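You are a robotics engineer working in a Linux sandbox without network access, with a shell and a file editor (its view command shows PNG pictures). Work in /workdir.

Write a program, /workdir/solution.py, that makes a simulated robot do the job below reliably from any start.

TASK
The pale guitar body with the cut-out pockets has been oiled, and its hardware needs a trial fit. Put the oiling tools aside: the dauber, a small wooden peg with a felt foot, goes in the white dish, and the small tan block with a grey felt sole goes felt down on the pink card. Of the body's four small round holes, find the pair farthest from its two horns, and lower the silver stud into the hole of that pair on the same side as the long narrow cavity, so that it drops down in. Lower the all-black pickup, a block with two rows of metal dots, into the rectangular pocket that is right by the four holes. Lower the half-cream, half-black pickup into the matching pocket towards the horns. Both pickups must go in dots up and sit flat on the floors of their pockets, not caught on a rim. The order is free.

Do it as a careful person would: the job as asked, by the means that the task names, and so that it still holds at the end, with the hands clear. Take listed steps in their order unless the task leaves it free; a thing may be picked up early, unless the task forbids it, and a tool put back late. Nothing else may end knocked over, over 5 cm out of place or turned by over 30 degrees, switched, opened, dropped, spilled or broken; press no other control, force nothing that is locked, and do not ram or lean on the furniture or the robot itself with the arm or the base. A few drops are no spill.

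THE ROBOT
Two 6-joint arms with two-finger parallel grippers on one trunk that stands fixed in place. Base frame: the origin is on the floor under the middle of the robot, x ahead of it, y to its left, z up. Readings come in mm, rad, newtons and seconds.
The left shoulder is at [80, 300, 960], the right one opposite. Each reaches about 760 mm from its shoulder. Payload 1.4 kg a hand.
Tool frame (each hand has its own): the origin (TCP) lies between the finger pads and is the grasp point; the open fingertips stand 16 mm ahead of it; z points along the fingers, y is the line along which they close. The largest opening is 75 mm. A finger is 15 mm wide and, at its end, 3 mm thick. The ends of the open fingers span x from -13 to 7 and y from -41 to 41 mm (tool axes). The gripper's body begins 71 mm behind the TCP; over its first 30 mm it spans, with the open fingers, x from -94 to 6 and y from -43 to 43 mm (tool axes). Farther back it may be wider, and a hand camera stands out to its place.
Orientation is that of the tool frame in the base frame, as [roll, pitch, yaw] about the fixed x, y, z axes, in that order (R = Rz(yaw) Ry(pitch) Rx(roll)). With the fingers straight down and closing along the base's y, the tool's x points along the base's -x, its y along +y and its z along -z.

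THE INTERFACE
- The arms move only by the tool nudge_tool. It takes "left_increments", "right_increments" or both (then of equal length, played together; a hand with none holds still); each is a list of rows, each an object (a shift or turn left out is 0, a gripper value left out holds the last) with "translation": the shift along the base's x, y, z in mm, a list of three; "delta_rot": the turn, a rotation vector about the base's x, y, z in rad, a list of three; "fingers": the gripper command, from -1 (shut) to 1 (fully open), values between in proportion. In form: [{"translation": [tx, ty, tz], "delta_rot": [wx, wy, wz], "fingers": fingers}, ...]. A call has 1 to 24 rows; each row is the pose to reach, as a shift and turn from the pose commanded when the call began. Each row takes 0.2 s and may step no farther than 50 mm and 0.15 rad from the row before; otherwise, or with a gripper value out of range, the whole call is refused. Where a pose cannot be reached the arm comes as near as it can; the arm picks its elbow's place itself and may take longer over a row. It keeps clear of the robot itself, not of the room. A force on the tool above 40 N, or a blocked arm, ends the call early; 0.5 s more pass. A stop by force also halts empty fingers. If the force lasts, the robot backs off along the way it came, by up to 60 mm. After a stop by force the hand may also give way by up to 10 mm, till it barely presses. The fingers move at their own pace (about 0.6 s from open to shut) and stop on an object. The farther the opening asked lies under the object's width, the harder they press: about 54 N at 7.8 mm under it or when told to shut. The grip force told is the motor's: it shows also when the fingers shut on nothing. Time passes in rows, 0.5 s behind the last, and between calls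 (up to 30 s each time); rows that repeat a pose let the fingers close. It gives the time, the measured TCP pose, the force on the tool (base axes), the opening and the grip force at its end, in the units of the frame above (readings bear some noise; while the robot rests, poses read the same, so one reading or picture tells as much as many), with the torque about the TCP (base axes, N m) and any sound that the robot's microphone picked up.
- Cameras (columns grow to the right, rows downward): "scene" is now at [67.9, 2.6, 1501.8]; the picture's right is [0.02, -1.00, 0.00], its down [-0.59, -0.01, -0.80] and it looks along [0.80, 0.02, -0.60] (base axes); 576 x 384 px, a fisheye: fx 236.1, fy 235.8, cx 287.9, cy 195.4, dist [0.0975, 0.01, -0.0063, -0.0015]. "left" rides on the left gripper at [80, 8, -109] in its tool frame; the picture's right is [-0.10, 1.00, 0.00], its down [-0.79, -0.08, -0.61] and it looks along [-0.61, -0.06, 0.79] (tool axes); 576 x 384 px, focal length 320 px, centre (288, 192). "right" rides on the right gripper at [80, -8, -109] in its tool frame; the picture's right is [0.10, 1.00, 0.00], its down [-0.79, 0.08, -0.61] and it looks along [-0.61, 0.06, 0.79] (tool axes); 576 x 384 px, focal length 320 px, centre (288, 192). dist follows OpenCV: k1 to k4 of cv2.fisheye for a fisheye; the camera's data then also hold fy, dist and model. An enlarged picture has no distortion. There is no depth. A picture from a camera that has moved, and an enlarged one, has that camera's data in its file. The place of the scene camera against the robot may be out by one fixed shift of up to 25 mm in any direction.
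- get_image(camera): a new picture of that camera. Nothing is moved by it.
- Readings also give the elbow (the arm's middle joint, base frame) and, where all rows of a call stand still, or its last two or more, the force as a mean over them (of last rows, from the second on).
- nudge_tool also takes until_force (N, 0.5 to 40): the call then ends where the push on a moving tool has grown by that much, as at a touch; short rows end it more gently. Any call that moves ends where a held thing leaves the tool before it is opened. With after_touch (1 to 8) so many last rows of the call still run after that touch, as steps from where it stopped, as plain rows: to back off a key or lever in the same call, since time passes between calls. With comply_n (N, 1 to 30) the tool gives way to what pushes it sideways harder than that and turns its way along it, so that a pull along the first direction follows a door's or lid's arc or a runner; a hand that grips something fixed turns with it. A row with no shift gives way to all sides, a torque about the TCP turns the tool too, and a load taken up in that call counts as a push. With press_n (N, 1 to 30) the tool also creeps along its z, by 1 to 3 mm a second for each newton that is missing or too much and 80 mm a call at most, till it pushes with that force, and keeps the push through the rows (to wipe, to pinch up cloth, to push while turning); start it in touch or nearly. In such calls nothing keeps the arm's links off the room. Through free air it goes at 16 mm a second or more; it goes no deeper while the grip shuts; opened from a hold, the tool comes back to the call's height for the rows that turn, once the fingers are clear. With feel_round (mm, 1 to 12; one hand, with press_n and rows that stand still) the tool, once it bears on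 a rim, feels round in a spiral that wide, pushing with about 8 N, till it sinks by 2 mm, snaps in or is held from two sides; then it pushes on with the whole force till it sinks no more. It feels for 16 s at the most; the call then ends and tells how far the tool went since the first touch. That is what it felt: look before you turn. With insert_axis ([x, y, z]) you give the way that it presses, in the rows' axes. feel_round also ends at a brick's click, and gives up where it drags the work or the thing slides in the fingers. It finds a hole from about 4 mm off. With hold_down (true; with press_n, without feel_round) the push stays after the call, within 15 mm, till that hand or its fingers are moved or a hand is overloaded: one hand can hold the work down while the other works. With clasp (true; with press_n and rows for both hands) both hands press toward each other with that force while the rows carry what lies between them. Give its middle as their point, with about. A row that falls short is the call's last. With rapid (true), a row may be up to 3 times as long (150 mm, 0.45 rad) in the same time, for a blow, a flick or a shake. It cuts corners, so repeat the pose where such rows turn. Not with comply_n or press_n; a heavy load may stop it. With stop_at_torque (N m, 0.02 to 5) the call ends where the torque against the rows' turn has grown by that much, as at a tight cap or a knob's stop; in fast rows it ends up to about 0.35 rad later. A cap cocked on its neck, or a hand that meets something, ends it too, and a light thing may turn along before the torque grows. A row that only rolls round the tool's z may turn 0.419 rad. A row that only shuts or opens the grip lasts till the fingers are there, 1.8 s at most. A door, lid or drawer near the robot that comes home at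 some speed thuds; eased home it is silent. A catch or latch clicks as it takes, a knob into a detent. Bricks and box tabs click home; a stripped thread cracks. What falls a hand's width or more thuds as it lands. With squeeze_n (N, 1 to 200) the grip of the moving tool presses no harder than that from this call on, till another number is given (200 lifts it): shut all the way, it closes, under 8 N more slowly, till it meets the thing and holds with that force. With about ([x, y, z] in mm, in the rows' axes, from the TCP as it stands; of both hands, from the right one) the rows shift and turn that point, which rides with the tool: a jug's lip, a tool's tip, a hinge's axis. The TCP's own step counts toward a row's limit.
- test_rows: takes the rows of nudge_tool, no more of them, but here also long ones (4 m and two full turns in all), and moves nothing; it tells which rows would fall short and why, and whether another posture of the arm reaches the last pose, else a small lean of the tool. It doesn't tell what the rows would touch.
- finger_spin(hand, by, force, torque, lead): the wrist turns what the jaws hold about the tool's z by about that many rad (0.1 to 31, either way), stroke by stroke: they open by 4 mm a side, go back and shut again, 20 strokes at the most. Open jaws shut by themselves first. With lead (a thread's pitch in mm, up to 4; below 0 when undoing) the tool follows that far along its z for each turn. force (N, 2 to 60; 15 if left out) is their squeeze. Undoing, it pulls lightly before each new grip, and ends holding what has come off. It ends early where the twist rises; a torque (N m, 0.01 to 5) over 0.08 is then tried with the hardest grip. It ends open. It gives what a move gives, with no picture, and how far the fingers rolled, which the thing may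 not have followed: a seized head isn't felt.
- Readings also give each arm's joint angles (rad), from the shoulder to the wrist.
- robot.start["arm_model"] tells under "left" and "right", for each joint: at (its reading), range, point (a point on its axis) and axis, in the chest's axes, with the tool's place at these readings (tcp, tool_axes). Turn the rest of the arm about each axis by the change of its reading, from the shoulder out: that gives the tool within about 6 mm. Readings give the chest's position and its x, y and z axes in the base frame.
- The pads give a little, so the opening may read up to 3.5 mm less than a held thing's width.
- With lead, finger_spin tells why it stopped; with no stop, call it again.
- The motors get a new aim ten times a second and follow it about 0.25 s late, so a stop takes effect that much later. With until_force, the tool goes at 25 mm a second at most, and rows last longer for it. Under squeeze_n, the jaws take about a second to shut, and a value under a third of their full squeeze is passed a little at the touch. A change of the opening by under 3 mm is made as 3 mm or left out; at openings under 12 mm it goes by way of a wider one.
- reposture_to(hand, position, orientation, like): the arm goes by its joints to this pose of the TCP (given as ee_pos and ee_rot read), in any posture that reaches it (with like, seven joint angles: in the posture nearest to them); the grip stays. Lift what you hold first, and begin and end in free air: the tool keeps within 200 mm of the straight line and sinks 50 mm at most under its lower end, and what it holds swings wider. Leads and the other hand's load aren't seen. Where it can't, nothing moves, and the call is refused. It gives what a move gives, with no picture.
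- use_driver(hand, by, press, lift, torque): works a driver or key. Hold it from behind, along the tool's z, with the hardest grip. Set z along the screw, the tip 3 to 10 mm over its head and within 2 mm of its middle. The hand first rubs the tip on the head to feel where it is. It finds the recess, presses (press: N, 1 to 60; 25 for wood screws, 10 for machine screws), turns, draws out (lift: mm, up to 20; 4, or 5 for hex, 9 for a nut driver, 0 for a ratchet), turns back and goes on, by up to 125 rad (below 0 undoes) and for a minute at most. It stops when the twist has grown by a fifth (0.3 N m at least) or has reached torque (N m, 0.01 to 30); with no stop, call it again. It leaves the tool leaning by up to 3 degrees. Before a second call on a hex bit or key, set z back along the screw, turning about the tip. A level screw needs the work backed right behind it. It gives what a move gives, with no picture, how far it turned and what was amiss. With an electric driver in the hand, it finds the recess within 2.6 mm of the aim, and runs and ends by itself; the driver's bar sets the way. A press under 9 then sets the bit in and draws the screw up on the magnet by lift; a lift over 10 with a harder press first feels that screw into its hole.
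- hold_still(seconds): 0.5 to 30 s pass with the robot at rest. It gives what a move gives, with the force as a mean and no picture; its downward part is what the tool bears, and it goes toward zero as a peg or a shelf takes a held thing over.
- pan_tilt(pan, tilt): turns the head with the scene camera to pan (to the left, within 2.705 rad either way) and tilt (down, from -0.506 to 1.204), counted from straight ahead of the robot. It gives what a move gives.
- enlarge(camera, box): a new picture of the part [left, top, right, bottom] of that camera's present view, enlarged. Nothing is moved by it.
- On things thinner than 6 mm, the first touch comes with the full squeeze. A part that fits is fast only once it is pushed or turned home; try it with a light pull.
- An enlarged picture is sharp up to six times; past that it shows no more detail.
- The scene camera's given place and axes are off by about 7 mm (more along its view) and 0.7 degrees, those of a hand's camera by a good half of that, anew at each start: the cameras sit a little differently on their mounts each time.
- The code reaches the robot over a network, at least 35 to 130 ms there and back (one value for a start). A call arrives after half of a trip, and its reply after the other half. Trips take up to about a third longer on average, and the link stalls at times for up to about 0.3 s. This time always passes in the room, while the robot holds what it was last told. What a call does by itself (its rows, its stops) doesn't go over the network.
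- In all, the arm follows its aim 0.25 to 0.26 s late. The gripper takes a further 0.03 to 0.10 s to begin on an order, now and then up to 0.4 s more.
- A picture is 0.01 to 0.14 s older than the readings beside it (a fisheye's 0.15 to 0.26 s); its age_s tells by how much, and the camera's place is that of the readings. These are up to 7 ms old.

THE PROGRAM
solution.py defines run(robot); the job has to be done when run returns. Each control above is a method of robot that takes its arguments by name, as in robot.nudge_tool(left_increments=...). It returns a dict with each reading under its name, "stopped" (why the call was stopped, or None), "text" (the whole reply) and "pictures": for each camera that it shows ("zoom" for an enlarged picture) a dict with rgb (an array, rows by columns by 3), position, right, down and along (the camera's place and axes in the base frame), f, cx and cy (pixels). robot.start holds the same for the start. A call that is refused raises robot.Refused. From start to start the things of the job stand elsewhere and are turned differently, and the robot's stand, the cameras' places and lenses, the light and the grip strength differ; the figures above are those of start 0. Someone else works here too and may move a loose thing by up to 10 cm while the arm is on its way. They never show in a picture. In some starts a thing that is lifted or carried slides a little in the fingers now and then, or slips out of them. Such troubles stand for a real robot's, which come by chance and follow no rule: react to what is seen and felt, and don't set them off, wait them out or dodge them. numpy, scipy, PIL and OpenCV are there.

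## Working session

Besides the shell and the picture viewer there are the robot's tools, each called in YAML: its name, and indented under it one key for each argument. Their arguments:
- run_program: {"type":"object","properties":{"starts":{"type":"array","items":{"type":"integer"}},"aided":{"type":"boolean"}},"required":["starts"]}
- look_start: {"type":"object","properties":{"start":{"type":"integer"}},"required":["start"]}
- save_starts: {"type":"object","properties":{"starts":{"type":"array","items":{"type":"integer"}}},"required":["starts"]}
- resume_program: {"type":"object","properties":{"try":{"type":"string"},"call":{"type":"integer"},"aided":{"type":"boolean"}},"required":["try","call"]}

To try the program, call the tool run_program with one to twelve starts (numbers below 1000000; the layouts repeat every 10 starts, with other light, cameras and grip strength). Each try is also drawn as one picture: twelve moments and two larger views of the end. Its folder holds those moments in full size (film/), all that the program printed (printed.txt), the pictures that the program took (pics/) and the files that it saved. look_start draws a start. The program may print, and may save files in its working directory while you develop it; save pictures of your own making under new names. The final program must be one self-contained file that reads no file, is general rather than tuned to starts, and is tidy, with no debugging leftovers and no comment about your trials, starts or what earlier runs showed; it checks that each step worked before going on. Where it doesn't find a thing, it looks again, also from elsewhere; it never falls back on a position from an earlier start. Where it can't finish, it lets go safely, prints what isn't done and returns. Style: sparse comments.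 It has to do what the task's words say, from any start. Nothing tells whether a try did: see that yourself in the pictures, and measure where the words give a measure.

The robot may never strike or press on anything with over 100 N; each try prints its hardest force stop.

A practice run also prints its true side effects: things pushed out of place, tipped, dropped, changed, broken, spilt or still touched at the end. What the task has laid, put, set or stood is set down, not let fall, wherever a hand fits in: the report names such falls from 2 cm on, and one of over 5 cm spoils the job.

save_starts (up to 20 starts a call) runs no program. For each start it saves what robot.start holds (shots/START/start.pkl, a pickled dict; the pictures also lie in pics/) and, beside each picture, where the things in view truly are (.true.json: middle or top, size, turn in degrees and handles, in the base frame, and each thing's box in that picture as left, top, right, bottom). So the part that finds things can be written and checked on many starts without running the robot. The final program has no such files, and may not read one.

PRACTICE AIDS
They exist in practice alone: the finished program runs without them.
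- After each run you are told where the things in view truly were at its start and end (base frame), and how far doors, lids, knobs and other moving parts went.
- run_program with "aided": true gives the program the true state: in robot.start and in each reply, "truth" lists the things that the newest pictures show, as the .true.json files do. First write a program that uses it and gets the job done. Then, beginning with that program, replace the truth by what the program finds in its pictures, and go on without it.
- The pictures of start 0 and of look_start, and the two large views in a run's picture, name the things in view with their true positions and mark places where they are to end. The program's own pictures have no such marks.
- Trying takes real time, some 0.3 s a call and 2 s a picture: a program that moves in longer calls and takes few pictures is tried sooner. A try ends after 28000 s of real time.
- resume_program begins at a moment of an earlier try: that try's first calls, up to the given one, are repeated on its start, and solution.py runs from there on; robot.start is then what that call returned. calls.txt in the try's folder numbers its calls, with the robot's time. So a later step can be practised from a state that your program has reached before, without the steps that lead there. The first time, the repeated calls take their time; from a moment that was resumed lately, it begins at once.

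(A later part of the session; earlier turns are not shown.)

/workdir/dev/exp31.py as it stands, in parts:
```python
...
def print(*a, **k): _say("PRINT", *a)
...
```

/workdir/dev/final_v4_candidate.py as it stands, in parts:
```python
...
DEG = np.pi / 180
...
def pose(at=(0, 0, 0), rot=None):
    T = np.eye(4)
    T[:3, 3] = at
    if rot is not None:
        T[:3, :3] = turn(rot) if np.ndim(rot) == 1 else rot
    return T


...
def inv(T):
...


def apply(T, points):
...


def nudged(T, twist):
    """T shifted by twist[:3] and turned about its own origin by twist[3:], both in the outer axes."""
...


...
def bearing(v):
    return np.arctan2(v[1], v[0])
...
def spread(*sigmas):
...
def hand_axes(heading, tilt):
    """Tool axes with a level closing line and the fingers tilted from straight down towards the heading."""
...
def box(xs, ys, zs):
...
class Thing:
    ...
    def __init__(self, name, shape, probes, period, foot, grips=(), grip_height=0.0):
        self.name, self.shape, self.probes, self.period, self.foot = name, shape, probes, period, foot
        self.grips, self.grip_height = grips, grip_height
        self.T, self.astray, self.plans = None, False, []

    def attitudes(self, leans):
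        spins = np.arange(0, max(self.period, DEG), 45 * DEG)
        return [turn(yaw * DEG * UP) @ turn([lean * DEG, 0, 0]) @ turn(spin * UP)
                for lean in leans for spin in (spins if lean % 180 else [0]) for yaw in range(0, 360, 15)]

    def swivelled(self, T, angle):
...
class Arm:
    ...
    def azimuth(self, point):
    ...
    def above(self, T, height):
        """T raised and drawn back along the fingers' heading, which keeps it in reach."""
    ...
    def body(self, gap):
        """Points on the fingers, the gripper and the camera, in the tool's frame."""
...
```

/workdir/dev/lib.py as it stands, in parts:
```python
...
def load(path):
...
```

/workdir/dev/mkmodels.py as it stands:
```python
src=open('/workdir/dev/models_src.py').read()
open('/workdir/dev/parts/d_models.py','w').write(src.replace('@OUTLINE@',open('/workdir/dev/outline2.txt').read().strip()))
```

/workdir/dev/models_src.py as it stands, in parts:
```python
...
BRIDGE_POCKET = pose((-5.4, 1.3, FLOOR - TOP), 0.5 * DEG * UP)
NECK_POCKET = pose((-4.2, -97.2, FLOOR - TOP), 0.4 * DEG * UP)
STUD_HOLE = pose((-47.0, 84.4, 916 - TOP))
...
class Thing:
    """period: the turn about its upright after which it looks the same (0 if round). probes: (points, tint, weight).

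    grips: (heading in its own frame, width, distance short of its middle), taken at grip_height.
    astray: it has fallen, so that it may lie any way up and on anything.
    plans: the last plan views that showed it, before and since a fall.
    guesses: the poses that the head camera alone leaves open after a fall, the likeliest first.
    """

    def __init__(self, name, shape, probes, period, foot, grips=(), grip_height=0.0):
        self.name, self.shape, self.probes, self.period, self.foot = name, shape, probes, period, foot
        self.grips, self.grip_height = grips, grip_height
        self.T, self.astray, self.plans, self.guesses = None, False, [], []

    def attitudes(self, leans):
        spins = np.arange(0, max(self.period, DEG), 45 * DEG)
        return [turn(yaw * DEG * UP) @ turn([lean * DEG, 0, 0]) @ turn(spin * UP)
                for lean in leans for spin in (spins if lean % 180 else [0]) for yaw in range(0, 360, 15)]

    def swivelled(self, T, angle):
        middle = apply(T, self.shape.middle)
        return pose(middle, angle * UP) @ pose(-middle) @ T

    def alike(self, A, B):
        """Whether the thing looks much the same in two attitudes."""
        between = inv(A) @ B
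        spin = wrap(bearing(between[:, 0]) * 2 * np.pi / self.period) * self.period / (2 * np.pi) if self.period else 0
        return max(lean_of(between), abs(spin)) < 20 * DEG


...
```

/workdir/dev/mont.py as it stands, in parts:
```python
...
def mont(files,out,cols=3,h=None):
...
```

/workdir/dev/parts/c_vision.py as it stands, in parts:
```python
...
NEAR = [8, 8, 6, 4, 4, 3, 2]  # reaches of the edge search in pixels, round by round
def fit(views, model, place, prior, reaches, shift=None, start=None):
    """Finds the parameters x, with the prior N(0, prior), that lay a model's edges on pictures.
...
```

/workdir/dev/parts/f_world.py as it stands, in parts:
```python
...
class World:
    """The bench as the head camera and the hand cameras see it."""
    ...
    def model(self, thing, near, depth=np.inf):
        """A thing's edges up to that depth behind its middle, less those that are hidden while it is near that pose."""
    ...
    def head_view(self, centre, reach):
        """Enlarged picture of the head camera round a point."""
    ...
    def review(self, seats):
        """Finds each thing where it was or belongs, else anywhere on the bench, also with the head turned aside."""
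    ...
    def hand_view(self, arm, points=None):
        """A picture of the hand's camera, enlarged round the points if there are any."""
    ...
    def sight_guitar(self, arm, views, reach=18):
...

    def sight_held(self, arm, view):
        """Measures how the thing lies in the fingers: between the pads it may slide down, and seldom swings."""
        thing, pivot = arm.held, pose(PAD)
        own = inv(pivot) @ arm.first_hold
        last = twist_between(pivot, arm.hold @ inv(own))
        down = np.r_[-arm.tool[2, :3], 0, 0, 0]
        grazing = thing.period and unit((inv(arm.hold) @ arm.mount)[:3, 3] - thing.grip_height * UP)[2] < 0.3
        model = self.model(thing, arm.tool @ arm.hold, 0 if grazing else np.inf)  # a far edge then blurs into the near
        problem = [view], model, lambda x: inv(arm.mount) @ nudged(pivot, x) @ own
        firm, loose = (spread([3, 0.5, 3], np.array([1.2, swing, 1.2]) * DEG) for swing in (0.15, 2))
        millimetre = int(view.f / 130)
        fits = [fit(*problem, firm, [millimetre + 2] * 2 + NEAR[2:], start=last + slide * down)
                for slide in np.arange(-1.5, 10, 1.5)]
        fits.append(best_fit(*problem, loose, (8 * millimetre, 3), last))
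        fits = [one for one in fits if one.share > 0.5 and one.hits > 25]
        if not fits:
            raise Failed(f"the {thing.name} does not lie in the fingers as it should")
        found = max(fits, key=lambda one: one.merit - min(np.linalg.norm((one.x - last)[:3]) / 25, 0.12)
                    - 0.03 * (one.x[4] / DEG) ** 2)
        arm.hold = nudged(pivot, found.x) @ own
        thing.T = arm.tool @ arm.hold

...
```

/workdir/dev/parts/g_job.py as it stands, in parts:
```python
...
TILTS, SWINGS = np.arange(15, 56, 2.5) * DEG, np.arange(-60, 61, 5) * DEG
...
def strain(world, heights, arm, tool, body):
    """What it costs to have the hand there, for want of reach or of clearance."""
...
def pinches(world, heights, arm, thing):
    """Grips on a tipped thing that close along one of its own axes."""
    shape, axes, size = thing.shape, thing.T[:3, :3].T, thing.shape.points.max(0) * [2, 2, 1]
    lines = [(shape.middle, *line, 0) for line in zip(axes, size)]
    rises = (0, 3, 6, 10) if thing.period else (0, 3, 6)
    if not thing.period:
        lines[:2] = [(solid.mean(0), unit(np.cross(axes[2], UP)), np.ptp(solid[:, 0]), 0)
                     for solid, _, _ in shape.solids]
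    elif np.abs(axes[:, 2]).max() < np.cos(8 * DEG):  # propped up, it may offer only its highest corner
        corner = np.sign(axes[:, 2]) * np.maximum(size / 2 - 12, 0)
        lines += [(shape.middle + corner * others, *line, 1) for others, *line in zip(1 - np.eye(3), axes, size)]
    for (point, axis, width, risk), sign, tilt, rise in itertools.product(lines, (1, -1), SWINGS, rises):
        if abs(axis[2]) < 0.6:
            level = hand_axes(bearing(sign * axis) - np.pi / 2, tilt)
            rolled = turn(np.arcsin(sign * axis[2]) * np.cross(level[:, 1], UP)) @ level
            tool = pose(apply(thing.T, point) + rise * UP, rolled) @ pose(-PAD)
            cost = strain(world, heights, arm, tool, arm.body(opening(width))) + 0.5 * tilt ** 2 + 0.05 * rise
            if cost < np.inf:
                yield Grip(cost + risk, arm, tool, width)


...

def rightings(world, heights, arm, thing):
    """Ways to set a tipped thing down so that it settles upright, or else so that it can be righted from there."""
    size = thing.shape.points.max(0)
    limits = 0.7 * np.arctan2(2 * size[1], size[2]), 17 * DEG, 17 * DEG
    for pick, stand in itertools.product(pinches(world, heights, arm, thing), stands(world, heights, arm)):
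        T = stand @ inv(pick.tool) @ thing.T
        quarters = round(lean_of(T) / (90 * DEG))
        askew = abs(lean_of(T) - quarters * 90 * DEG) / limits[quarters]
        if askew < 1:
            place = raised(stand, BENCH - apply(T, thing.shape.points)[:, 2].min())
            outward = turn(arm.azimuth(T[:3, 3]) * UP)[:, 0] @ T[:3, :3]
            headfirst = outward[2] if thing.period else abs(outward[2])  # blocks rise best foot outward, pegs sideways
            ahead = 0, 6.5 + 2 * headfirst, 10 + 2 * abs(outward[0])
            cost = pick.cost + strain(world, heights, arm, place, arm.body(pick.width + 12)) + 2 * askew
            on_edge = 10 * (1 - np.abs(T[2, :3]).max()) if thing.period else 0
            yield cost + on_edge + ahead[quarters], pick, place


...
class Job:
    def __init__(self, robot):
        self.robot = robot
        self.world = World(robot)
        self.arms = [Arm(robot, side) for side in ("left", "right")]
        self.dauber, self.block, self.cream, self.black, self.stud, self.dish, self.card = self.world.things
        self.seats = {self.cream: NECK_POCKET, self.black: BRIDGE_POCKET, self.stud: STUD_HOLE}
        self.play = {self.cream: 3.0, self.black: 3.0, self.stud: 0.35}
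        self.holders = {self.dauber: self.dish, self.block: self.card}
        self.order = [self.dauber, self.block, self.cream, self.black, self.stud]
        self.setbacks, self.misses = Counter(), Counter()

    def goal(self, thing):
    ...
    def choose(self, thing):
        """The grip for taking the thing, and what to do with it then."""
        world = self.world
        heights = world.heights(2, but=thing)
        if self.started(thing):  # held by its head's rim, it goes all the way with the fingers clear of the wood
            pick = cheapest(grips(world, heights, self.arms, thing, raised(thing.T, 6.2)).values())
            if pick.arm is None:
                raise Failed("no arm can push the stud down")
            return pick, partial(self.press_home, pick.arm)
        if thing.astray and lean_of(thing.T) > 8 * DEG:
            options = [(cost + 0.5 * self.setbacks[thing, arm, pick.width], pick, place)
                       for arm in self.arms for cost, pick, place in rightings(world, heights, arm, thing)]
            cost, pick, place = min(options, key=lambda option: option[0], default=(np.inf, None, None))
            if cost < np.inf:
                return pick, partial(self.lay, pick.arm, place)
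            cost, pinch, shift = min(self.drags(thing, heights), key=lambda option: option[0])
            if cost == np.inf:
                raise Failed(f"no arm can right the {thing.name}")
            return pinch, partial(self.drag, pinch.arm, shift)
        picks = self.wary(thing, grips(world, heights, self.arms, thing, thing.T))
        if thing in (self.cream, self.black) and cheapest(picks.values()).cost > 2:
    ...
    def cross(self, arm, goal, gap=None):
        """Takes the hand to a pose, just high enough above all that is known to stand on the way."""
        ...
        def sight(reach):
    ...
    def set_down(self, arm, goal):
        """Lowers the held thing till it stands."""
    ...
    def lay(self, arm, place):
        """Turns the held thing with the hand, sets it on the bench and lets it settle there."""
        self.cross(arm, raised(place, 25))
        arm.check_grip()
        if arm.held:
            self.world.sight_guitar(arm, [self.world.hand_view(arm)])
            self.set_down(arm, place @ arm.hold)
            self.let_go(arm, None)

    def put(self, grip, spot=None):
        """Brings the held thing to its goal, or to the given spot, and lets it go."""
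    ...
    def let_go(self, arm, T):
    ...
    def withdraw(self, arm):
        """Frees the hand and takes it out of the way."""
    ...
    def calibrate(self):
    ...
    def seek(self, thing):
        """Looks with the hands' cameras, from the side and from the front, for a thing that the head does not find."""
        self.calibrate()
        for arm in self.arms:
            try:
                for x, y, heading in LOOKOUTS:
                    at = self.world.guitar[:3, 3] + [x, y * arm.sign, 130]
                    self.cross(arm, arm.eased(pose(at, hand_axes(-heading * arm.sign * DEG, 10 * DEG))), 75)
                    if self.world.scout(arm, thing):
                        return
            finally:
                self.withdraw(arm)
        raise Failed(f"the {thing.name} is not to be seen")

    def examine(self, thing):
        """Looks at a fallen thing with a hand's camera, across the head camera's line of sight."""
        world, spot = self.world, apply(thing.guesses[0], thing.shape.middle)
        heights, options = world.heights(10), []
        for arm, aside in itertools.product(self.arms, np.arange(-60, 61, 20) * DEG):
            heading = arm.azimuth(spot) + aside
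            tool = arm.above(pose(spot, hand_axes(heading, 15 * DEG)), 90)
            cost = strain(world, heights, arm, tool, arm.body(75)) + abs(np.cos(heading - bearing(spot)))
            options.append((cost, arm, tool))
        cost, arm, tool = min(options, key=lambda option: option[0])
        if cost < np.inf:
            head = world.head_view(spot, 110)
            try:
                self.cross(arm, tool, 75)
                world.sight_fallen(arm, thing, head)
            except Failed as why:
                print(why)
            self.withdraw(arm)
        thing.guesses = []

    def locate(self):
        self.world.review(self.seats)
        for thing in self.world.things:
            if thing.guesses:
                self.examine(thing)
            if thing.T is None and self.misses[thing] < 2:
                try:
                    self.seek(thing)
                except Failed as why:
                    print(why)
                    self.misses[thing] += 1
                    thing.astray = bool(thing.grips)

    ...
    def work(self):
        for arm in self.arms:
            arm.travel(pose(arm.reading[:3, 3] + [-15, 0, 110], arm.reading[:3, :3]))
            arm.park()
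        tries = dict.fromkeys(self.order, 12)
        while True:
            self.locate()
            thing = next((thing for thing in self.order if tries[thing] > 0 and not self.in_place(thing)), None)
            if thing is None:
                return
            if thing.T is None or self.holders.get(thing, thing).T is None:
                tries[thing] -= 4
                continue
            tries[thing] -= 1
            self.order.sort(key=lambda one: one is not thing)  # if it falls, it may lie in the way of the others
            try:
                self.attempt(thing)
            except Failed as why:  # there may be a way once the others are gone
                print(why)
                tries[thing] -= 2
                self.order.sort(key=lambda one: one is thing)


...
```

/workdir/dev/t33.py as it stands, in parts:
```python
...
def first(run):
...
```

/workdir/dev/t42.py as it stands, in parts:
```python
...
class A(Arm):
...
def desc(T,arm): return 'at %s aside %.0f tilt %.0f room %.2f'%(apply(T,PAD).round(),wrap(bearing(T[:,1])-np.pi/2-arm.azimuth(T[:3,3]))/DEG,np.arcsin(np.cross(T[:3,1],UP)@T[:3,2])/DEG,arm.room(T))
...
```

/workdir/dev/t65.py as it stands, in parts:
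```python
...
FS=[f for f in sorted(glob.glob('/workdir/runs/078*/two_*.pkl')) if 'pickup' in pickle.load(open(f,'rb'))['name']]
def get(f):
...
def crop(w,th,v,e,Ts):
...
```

View /workdir/m.png

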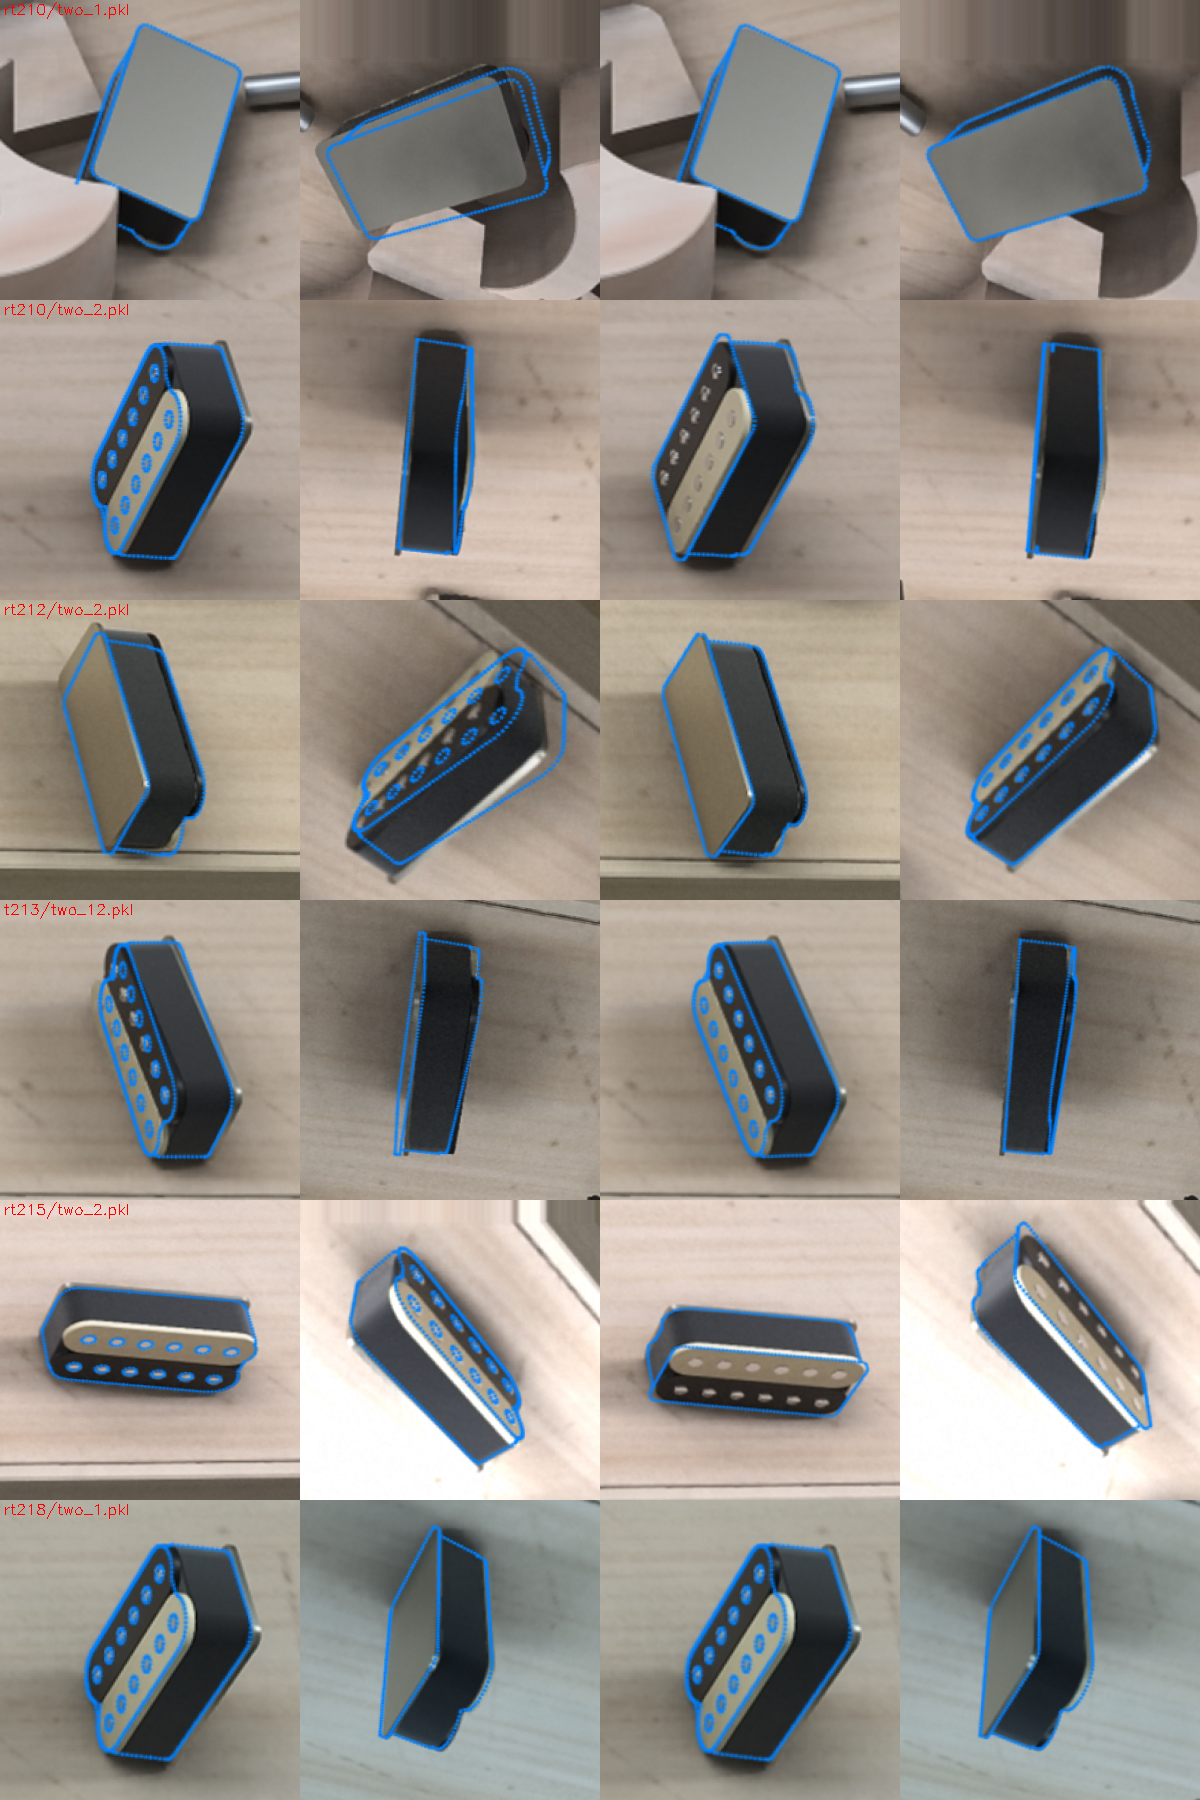

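```bash
cd /workdir/dev && cp parts_old_14/f_world.py parts/f_world.py && python3 - <<'E'
import re
def sub(p,a,b):
    s=open(p).read();assert s.count(a)==1,(p,a,s.count(a));open(p,'w').write(s.replace(a,b))
sub('models_src.py','''    guesses: the poses that the head camera alone leaves open after a fall, the likeliest first.
''','')
sub('models_src.py','''        self.T, self.astray, self.plans, self.guesses = None, False, [], []
''','''        self.T, self.astray, self.plans = None, False, []

    @property
    def propped(self):
        """Whether it is a block that rests on none of its faces."""
        return self.period > 0 and np.abs(self.T[2, :3]).max() < np.cos(8 * DEG)
''')
p='parts/f_world.py'
sub(p,'''    def sight_held(self, arm, view):
''','''    def sight_propped(self, arm, thing, head):
        """Settles a thing's slope, which one picture leaves open, by the head camera's and the hand's together."""
        self.sight_guitar(arm, [self.hand_view(arm)])
        hand = self.hand_view(arm, apply(thing.T, thing.shape.middle) + box(*[(-40, 40)] * 3))
        eye, middle = head.told @ self.eye_error, pose(thing.shape.middle)
        hand.beside = inv(arm.tool @ arm.mount) @ eye

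        def moved(T, twist):
            return nudged(T @ middle, twist) @ inv(middle)

        def rated(T):
            for reaches in ([12, 12] + NEAR[:-1], NEAR[4:]):
                found = fit([head, hand], self.model(thing, T), lambda x: inv(eye) @ moved(T, x),
                            spread([5] * 3, [10 * DEG] * 3), reaches)
                T = moved(T, found.x)
            return found.share ** 2 * found.hits, found.share, T
        best, chance = [rated(thing.T)], np.random.default_rng(0)
        for size in (1.5, 1.5, 1, 1, 0.5):
            twists = size * chance.normal(size=(24, 6)) * np.repeat([3.5, 9 * DEG], 3)
            best += [rated(moved(T, twist)) for (_, _, T), twist in zip(itertools.cycle(best), twists)]
            best = sorted(best, key=lambda entry: -entry[0])[:4]
        _, share, T = best[0]
        if share > 0.6:
            thing.T = T

    def sight_held(self, arm, view):
''')
p='parts/g_job.py'
s=open(p).read()
a=s.index('    def examine(self, thing):');b=s.index('            if thing.T is None and self.misses[thing] < 2:')
s=s[:a]+'''    def examine(self, thing):
        """Looks at a propped thing with a hand's camera, across the head camera's line of sight."""
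        world, spot = self.world, apply(thing.T, thing.shape.middle)
        heights, options = world.heights(10), []
        for arm, aside, tilt in itertools.product(self.arms, np.arange(-60, 61, 20) * DEG, TILTS[::3]):
            heading = arm.azimuth(spot) + aside
            tool = arm.above(pose(spot, hand_axes(heading, tilt)), 70)
            cost = strain(world, heights, arm, tool, arm.body(75)) + abs(np.cos(heading - bearing(spot))) + 2 * tilt
            options.append((cost, arm, tool))
        cost, arm, tool = min(options, key=lambda option: option[0])
        if cost < np.inf:
            head = world.head_view(spot, 110)
            try:
                self.cross(arm, tool, 75)
                world.sight_propped(arm, thing, head)
            finally:
                self.withdraw(arm)

    def locate(self):
        self.world.review(self.seats)
        for thing in self.world.things:
'''+s[b:]
open(p,'w').write(s)
sub(p,'''        self.calibrate()
        pick, sequel = self.choose(thing)
''','''        self.calibrate()
        if thing.propped:
            self.examine(thing)
        pick, sequel = self.choose(thing)
''')
sub(p,'''    elif np.abs(axes[:, 2]).max() < np.cos(8 * DEG):  # propped up, it may offer only its highest corner
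''','''    if thing.propped:  # its highest corner may be all that stands out
''')
sub(p,'''def rightings(world, heights, arm, thing):
''','''def rightings(world, heights, arm, thing, haste):
''')
sub(p,'''            yield cost + on_edge + ahead[quarters], pick, place
''','''            yield cost + on_edge + haste * ahead[quarters], pick, place
''')
sub(p,'''            options = [(cost + 0.5 * self.setbacks[thing, arm, pick.width], pick, place)
                       for arm in self.arms for cost, pick, place in rightings(world, heights, arm, thing)]
''','''            haste = 1 + 0.5 * self.turns[thing]  # or an easy way that gains nothing would be taken again and again
            options = [(cost + 0.5 * self.setbacks[thing, arm, pick.width], pick, place)
                       for arm in self.arms for cost, pick, place in rightings(world, heights, arm, thing, haste)]
''')
sub(p,'''        self.setbacks, self.misses = Counter(), Counter()
''','''        self.setbacks, self.misses, self.turns = Counter(), Counter(), Counter()
''')
sub(p,'''            self.set_down(arm, place @ arm.hold)
            self.let_go(arm, None)
''','''            self.set_down(arm, place @ arm.hold)
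            self.turns[arm.held] += 1
            self.let_go(arm, None)
''')
sub(p,'dict.fromkeys(self.order, 12)','dict.fromkeys(self.order, 16)')
E
python3 mkmodels.py
cat > t66.py <<'E'
from t65 import *
def job(w,errs):
    J=Job.__new__(Job);J.world=w;J.arms=[A('left'),A('right')];J.dauber,J.block,J.cream,J.black,J.stud,J.dish,J.card=w.things
    J.seats={J.cream:NECK_POCKET,J.black:BRIDGE_POCKET,J.stud:STUD_HOLE};J.holders={J.dauber:J.dish,J.block:J.card};J.setbacks=Counter();J.turns=Counter()
    for a,e in zip(J.arms,errs): a.error[:]=e
    return J
def s129():
    d=pickle.load(open('s129.pkl','rb'));w=World(None);w.guitar=d['guitar'];w.plan=d['plan']
    for t in w.things: t.T=d['things'][t.name]
    g,things,head,eh,hand,ea,w.eye_errors=pickle.load(open('s129b.pkl','rb'));head.beside=np.eye(4);w.things[3].astray=True
    return dict(ea=ea,errs=[d['err']]*2),w,w.things[3],head,hand
def one(f):
    cv2.setNumThreads(1)
    seed=0
    if isinstance(f,int): seed=f;d,w,th,head,hand=s129()
    else: d,w,th,head,hand=get(f)
    rng0=np.random.default_rng;np.random.default_rng=lambda s:rng0(seed)
    class FA: tool=d['ea'];mount=np.eye(4)
    w.sight_guitar=lambda *a:True;w.hand_view=lambda *a:hand;T0=th.T;t0=time.time()
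    w.sight_propped(FA,th,head);np.random.default_rng=rng0
    J=job(w,d['errs']);got=[];J.cross=lambda arm,tool,gap:got.append(desc(tool,arm)+' '+arm.side);J.withdraw=lambda a:0;w.head_view=lambda *a:0;w.sight_propped=lambda *a:0;J.examine(th)
    print(str(f)[-15:],'%.0fs'%(time.time()-t0),apply(th.T,th.shape.middle),th.T[2,:3],'was',T0[2,:3],got,flush=True)
    return [crop(w,th,head,head.told@w.eye_error,[th.T]),crop(w,th,hand,d['ea'],[th.T])]
if __name__=='__main__':
    L=[0,1,2,3]+[f for f in FS if any(k in f for k in ('210/two_1','210/two_2','212/two_2','215/two_2'))]
    mont(sum(mp.Pool(2).map(one,L,1),[]),'/workdir/m.png',4)
E
time python3 t66.py
```

```text
0 15s [540.68 -54.43 935.48] [0.38 0.92 0.08] was [0.66 0.75 0.01] ['at [ 531.  -76. 1002.] aside 42 tilt 45 room 0.71 right']
1 16s [540.68 -54.42 935.48] [0.38 0.92 0.08] was [0.66 0.75 0.01] ['at [ 531.  -76. 1002.] aside 42 tilt 45 room 0.71 right']
3 14s [540.66 -54.42 935.49] [0.38 0.92 0.09] was [0.66 0.75 0.01] ['at [ 531.  -76. 1002.] aside 42 tilt 45 room 0.71 right']
2 15s [540.65 -54.42 935.49] [0.38 0.92 0.09] was [0.66 0.75 0.01] ['at [ 531.  -76. 1002.] aside 42 tilt 45 room 0.71 right']
rt210/two_1.pkl 15s [ 588.08 -250.87  916.42] [-0.01 -0.35 -0.94] was [-0.03 -0.35 -0.94] ['at [ 574. -265.  982.] aside 42 tilt 38 room 0.63 right']
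rt210/two_2.pkl 19s [ 498.47 -320.65  933.85] [ 1. -0. -0.] was [ 1.   -0.01  0.  ] ['at [ 490. -334.  999.] aside 62 tilt 30 room 0.73 right']
rt212/two_2.pkl 18s [ 453.03 -359.05  917.88] [-0. -1. -0.] was [ 0.13 -0.99  0.01] ['at [ 448. -365.  982.] aside 61 tilt 15 room 0.87 right']
rt215/two_2.pkl 21s [ 461.38 -302.86  917.75] [0.01 1.   0.02] was [ 0.    1.   -0.01] ['at [ 458. -309.  981.] aside 61 tilt 15 room 0.86 right']
real	1m11.977s
user	2m10.446s
sys	0m0.398s
```

View /workdir/m.png

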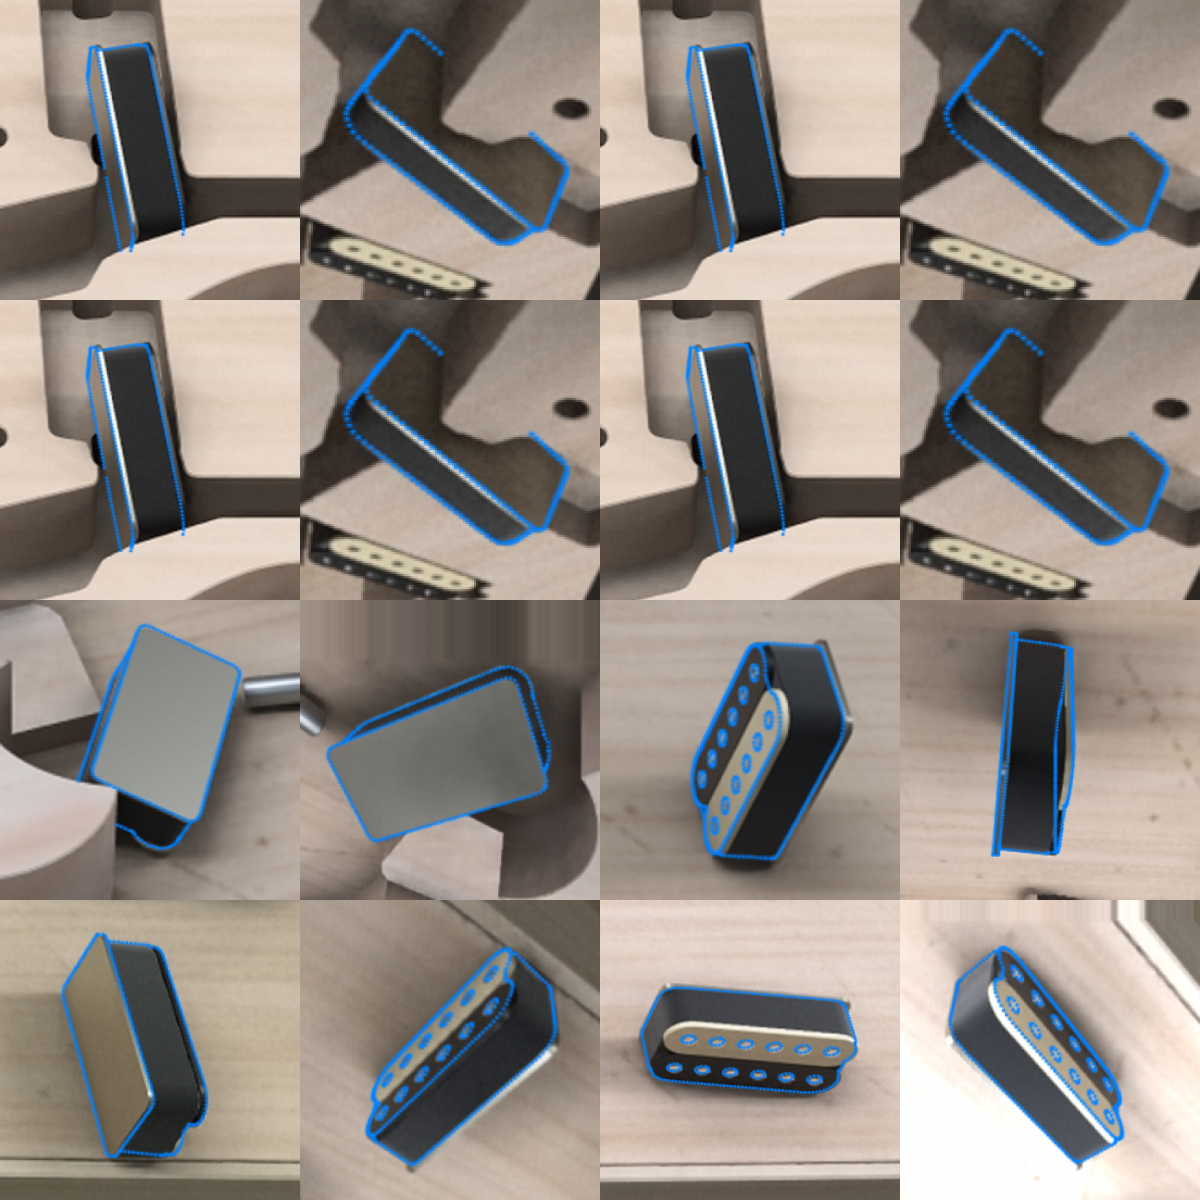

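```bash
cd /workdir/dev; cat build.sh; ls parts; wc -l parts/*.py; diff -rq parts parts_old_14; cmp /workdir/solution.py final_v4_candidate.py && echo "solution == v4"
```

```text
#!/bin/bash
cd /workdir/dev; python3 mkmodels.py
if [ "$1" = final ]; then cat parts/*.py > ../solution.py; else cat parts/*.py tracer.py > ../solution.py; fi
python3 -m pyflakes ../solution.py 2>/dev/null; python3 -c "import ast;ast.parse(open('../solution.py').read())"
a_geom.py
c_vision.py
d_models.py
e_arm.py
f_world.py
g_job.py
  125 parts/a_geom.py
  222 parts/c_vision.py
  155 parts/d_models.py
  261 parts/e_arm.py
  465 parts/f_world.py
  571 parts/g_job.py
 1799 total
Files parts/c_vision.py and parts_old_14/c_vision.py differ
Files parts/d_models.py and parts_old_14/d_models.py differ
Files parts/f_world.py and parts_old_14/f_world.py differ
Files parts/g_job.py and parts_old_14/g_job.py differ
solution == v4
```

```bash
cd /workdir/dev; diff -ru parts_old_14 parts | head -400
```

```text
diff -ru parts_old_14/c_vision.py parts/c_vision.py
--- parts_old_14/c_vision.py	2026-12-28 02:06:26.616788815 +0000
+++ parts/c_vision.py	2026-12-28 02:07:48.021668729 +0000
@@ -11,7 +11,7 @@
         self.centre = np.array([picture["cx"], picture["cy"]]) - 0.5
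         self.size = np.array(self.rgb.shape[1::-1])
         u, _, v = np.linalg.svd(np.array([picture["right"], picture["down"], picture["along"]]).T)
-        self.told = pose(picture["position"], u @ v)
+        self.told, self.beside = pose(picture["position"], u @ v), np.eye(4)
         lab = cv2.cvtColor(self.rgb.astype(np.float32) / 255, cv2.COLOR_RGB2Lab)
         self.lab = np.dstack([cv2.GaussianBlur(lab[..., 0], (0, 0), 0.8), cv2.GaussianBlur(lab[..., 1:], (0, 0), 1.3)])
         self.hidden = np.zeros(self.rgb.shape[:2], np.uint8)
@@ -120,9 +120,10 @@
 
 
 def fit(views, model, place, prior, reaches, shift=None, start=None):
-    """Finds the parameters x, with the prior N(0, prior), that lay a model's edges on pictures of one camera.
+    """Finds the parameters x, with the prior N(0, prior), that lay a model's edges on pictures.
 
-    place(x) is the model's pose in the camera's frame; shift = (reach, step) first slides it over the first picture.
+    place(x) is the model's pose in the first picture's camera, and a view's beside is that camera's pose in its own.
+    shift = (reach, step) first slides the model over the first picture.
     """
     x = np.zeros(len(prior)) if start is None else np.array(start, float)
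     known = np.linalg.inv(prior)
@@ -138,16 +139,18 @@
             weight = 2.0 / len(goal)
             x = x + np.linalg.solve(known + weight * J.T @ J, weight * J.T @ miss - known @ x)
     for least in reaches:
-        T = place(x)
+        placed = place(x)
         A, b, found = known.copy(), -known @ x, np.zeros(0)
         for view in views:
+            T = view.beside @ placed
             edges = model(view, T)
             if len(edges.points) < 3:
                 continue
             scale = view.f / apply(T, edges.points)[:, 2]
             reach = max(least, round(0.7 * np.median(scale)))
             miss, contrast = edges.search(reach)
-            J = np.einsum("nij,ni->nj", edges.motions(T), edges.normals) @ twists
+            J = np.einsum("nij,ni->nj", edges.motions(T), edges.normals)
+            J = J @ np.kron(np.eye(2), view.beside[:3, :3]) @ twists
             trust = (contrast > 0.8) * np.minimum(contrast / 4, 1) / (1 + (3 * miss / reach) ** 2) ** 2
             # Neighbouring points share their errors, so many of them count no more than a few dozen.
             weight = trust / (0.15 * reach ** 2) * min(1, 60 / len(miss))
diff -ru parts_old_14/d_models.py parts/d_models.py
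--- parts_old_14/d_models.py	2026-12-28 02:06:26.616753833 +0000
+++ parts/d_models.py	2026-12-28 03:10:13.351958684 +0000
@@ -88,6 +88,11 @@
         self.grips, self.grip_height = grips, grip_height
         self.T, self.astray, self.plans = None, False, []
 
+    @property
+    def propped(self):
+        """Whether it is a block that rests on none of its faces."""
+        return self.period > 0 and np.abs(self.T[2, :3]).max() < np.cos(8 * DEG)
+
     def attitudes(self, leans):
         spins = np.arange(0, max(self.period, DEG), 45 * DEG)
         return [turn(yaw * DEG * UP) @ turn([lean * DEG, 0, 0]) @ turn(spin * UP)
diff -ru parts_old_14/f_world.py parts/f_world.py
--- parts_old_14/f_world.py	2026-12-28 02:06:26.616868041 +0000
+++ parts/f_world.py	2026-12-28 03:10:13.313830797 +0000
@@ -374,6 +374,31 @@
         thing.T = T if thing.astray else level
         return True
 
+    def sight_propped(self, arm, thing, head):
+        """Settles a thing's slope, which one picture leaves open, by the head camera's and the hand's together."""
+        self.sight_guitar(arm, [self.hand_view(arm)])
+        hand = self.hand_view(arm, apply(thing.T, thing.shape.middle) + box(*[(-40, 40)] * 3))
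+        eye, middle = head.told @ self.eye_error, pose(thing.shape.middle)
+        hand.beside = inv(arm.tool @ arm.mount) @ eye
+
+        def moved(T, twist):
+            return nudged(T @ middle, twist) @ inv(middle)
+
+        def rated(T):
+            for reaches in ([12, 12] + NEAR[:-1], NEAR[4:]):
+                found = fit([head, hand], self.model(thing, T), lambda x: inv(eye) @ moved(T, x),
+                            spread([5] * 3, [10 * DEG] * 3), reaches)
+                T = moved(T, found.x)
+            return found.share ** 2 * found.hits, found.share, T
+        best, chance = [rated(thing.T)], np.random.default_rng(0)
+        for size in (1.5, 1.5, 1, 1, 0.5):
+            twists = size * chance.normal(size=(24, 6)) * np.repeat([3.5, 9 * DEG], 3)
+            best += [rated(moved(T, twist)) for (_, _, T), twist in zip(itertools.cycle(best), twists)]
+            best = sorted(best, key=lambda entry: -entry[0])[:4]
+        _, share, T = best[0]
+        if share > 0.6:
+            thing.T = T
+
     def sight_held(self, arm, view):
         """Measures how the thing lies in the fingers: between the pads it may slide down, and seldom swings."""
         thing, pivot = arm.held, pose(PAD)
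diff -ru parts_old_14/g_job.py parts/g_job.py
--- parts_old_14/g_job.py	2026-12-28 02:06:26.616835241 +0000
+++ parts/g_job.py	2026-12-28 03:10:13.319310161 +0000
@@ -44,19 +44,23 @@
 
 def pinches(world, heights, arm, thing):
     """Grips on a tipped thing that close along one of its own axes."""
-    shape, axes = thing.shape, thing.T[:3, :3].T
-    lines = [(shape.middle, *line) for line in zip(axes, np.ptp(shape.points, axis=0))]
+    shape, axes, size = thing.shape, thing.T[:3, :3].T, thing.shape.points.max(0) * [2, 2, 1]
+    lines = [(shape.middle, *line, 0) for line in zip(axes, size)]
     rises = (0, 3, 6, 10) if thing.period else (0, 3, 6)
     if not thing.period:
-        lines[:2] = [(solid.mean(0), unit(np.cross(axes[2], UP)), np.ptp(solid[:, 0])) for solid, _, _ in shape.solids]
-    for (point, axis, width), sign, tilt, rise in itertools.product(lines, (1, -1), SWINGS, rises):
+        lines[:2] = [(solid.mean(0), unit(np.cross(axes[2], UP)), np.ptp(solid[:, 0]), 0)
+                     for solid, _, _ in shape.solids]
+    if thing.propped:  # its highest corner may be all that stands out
+        corner = np.sign(axes[:, 2]) * np.maximum(size / 2 - 12, 0)
+        lines += [(shape.middle + corner * others, *line, 1) for others, *line in zip(1 - np.eye(3), axes, size)]
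+    for (point, axis, width, risk), sign, tilt, rise in itertools.product(lines, (1, -1), SWINGS, rises):
         if abs(axis[2]) < 0.6:
             level = hand_axes(bearing(sign * axis) - np.pi / 2, tilt)
             rolled = turn(np.arcsin(sign * axis[2]) * np.cross(level[:, 1], UP)) @ level
             tool = pose(apply(thing.T, point) + rise * UP, rolled) @ pose(-PAD)
             cost = strain(world, heights, arm, tool, arm.body(opening(width))) + 0.5 * tilt ** 2 + 0.05 * rise
             if cost < np.inf:
-                yield Grip(cost, arm, tool, width)
+                yield Grip(cost + risk, arm, tool, width)
 
 
 def stands(world, heights, arm):
@@ -78,7 +82,7 @@
             yield tools[np.add(costs, cramps).argmin()]
 
 
-def rightings(world, heights, arm, thing):
+def rightings(world, heights, arm, thing, haste):
     """Ways to set a tipped thing down so that it settles upright, or else so that it can be righted from there."""
     size = thing.shape.points.max(0)
     limits = 0.7 * np.arctan2(2 * size[1], size[2]), 17 * DEG, 17 * DEG
@@ -92,7 +96,8 @@
             headfirst = outward[2] if thing.period else abs(outward[2])  # blocks rise best foot outward, pegs sideways
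             ahead = 0, 6.5 + 2 * headfirst, 10 + 2 * abs(outward[0])
             cost = pick.cost + strain(world, heights, arm, place, arm.body(pick.width + 12)) + 2 * askew
-            yield cost + ahead[quarters], pick, place
+            on_edge = 10 * (1 - np.abs(T[2, :3]).max()) if thing.period else 0
+            yield cost + on_edge + haste * ahead[quarters], pick, place
 
 
 def cheapest(found):
@@ -117,7 +122,7 @@
         self.play = {self.cream: 3.0, self.black: 3.0, self.stud: 0.35}
         self.holders = {self.dauber: self.dish, self.block: self.card}
         self.order = [self.dauber, self.block, self.cream, self.black, self.stud]
-        self.setbacks, self.misses = Counter(), Counter()
+        self.setbacks, self.misses, self.turns = Counter(), Counter(), Counter()
 
     def goal(self, thing):
         if thing in self.seats:
@@ -186,8 +191,9 @@
                 raise Failed("no arm can push the stud down")
             return pick, partial(self.press_home, pick.arm)
         if thing.astray and lean_of(thing.T) > 8 * DEG:
+            haste = 1 + 0.5 * self.turns[thing]  # or an easy way that gains nothing would be taken again and again
             options = [(cost + 0.5 * self.setbacks[thing, arm, pick.width], pick, place)
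-                       for arm in self.arms for cost, pick, place in rightings(world, heights, arm, thing)]
+                       for arm in self.arms for cost, pick, place in rightings(world, heights, arm, thing, haste)]
             cost, pick, place = min(options, key=lambda option: option[0], default=(np.inf, None, None))
             if cost < np.inf:
                 return pick, partial(self.lay, pick.arm, place)
@@ -393,6 +399,7 @@
         if arm.held:
             self.world.sight_guitar(arm, [self.world.hand_view(arm)])
             self.set_down(arm, place @ arm.hold)
+            self.turns[arm.held] += 1
             self.let_go(arm, None)
 
     def put(self, grip, spot=None):
@@ -480,6 +487,24 @@
                 self.withdraw(arm)
         raise Failed(f"the {thing.name} is not to be seen")
 
+    def examine(self, thing):
+        """Looks at a propped thing with a hand's camera, across the head camera's line of sight."""
+        world, spot = self.world, apply(thing.T, thing.shape.middle)
+        heights, options = world.heights(10), []
+        for arm, aside, tilt in itertools.product(self.arms, np.arange(-60, 61, 20) * DEG, TILTS[::3]):
+            heading = arm.azimuth(spot) + aside
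+            tool = arm.above(pose(spot, hand_axes(heading, tilt)), 70)
+            cost = strain(world, heights, arm, tool, arm.body(75)) + abs(np.cos(heading - bearing(spot))) + 2 * tilt
+            options.append((cost, arm, tool))
+        cost, arm, tool = min(options, key=lambda option: option[0])
+        if cost < np.inf:
+            head = world.head_view(spot, 110)
+            try:
+                self.cross(arm, tool, 75)
+                world.sight_propped(arm, thing, head)
+            finally:
+                self.withdraw(arm)
+
     def locate(self):
         self.world.review(self.seats)
         for thing in self.world.things:
@@ -493,6 +518,8 @@
 
     def attempt(self, thing):
         self.calibrate()
+        if thing.propped:
+            self.examine(thing)
         pick, sequel = self.choose(thing)
         try:
             self.take(thing, pick)
@@ -515,7 +542,7 @@
         for arm in self.arms:
             arm.travel(pose(arm.reading[:3, 3] + [-15, 0, 110], arm.reading[:3, :3]))
             arm.park()
-        tries = dict.fromkeys(self.order, 12)
+        tries = dict.fromkeys(self.order, 16)
         while True:
             self.locate()
             thing = next((thing for thing in self.order if tries[thing] > 0 and not self.in_place(thing)), None)
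```

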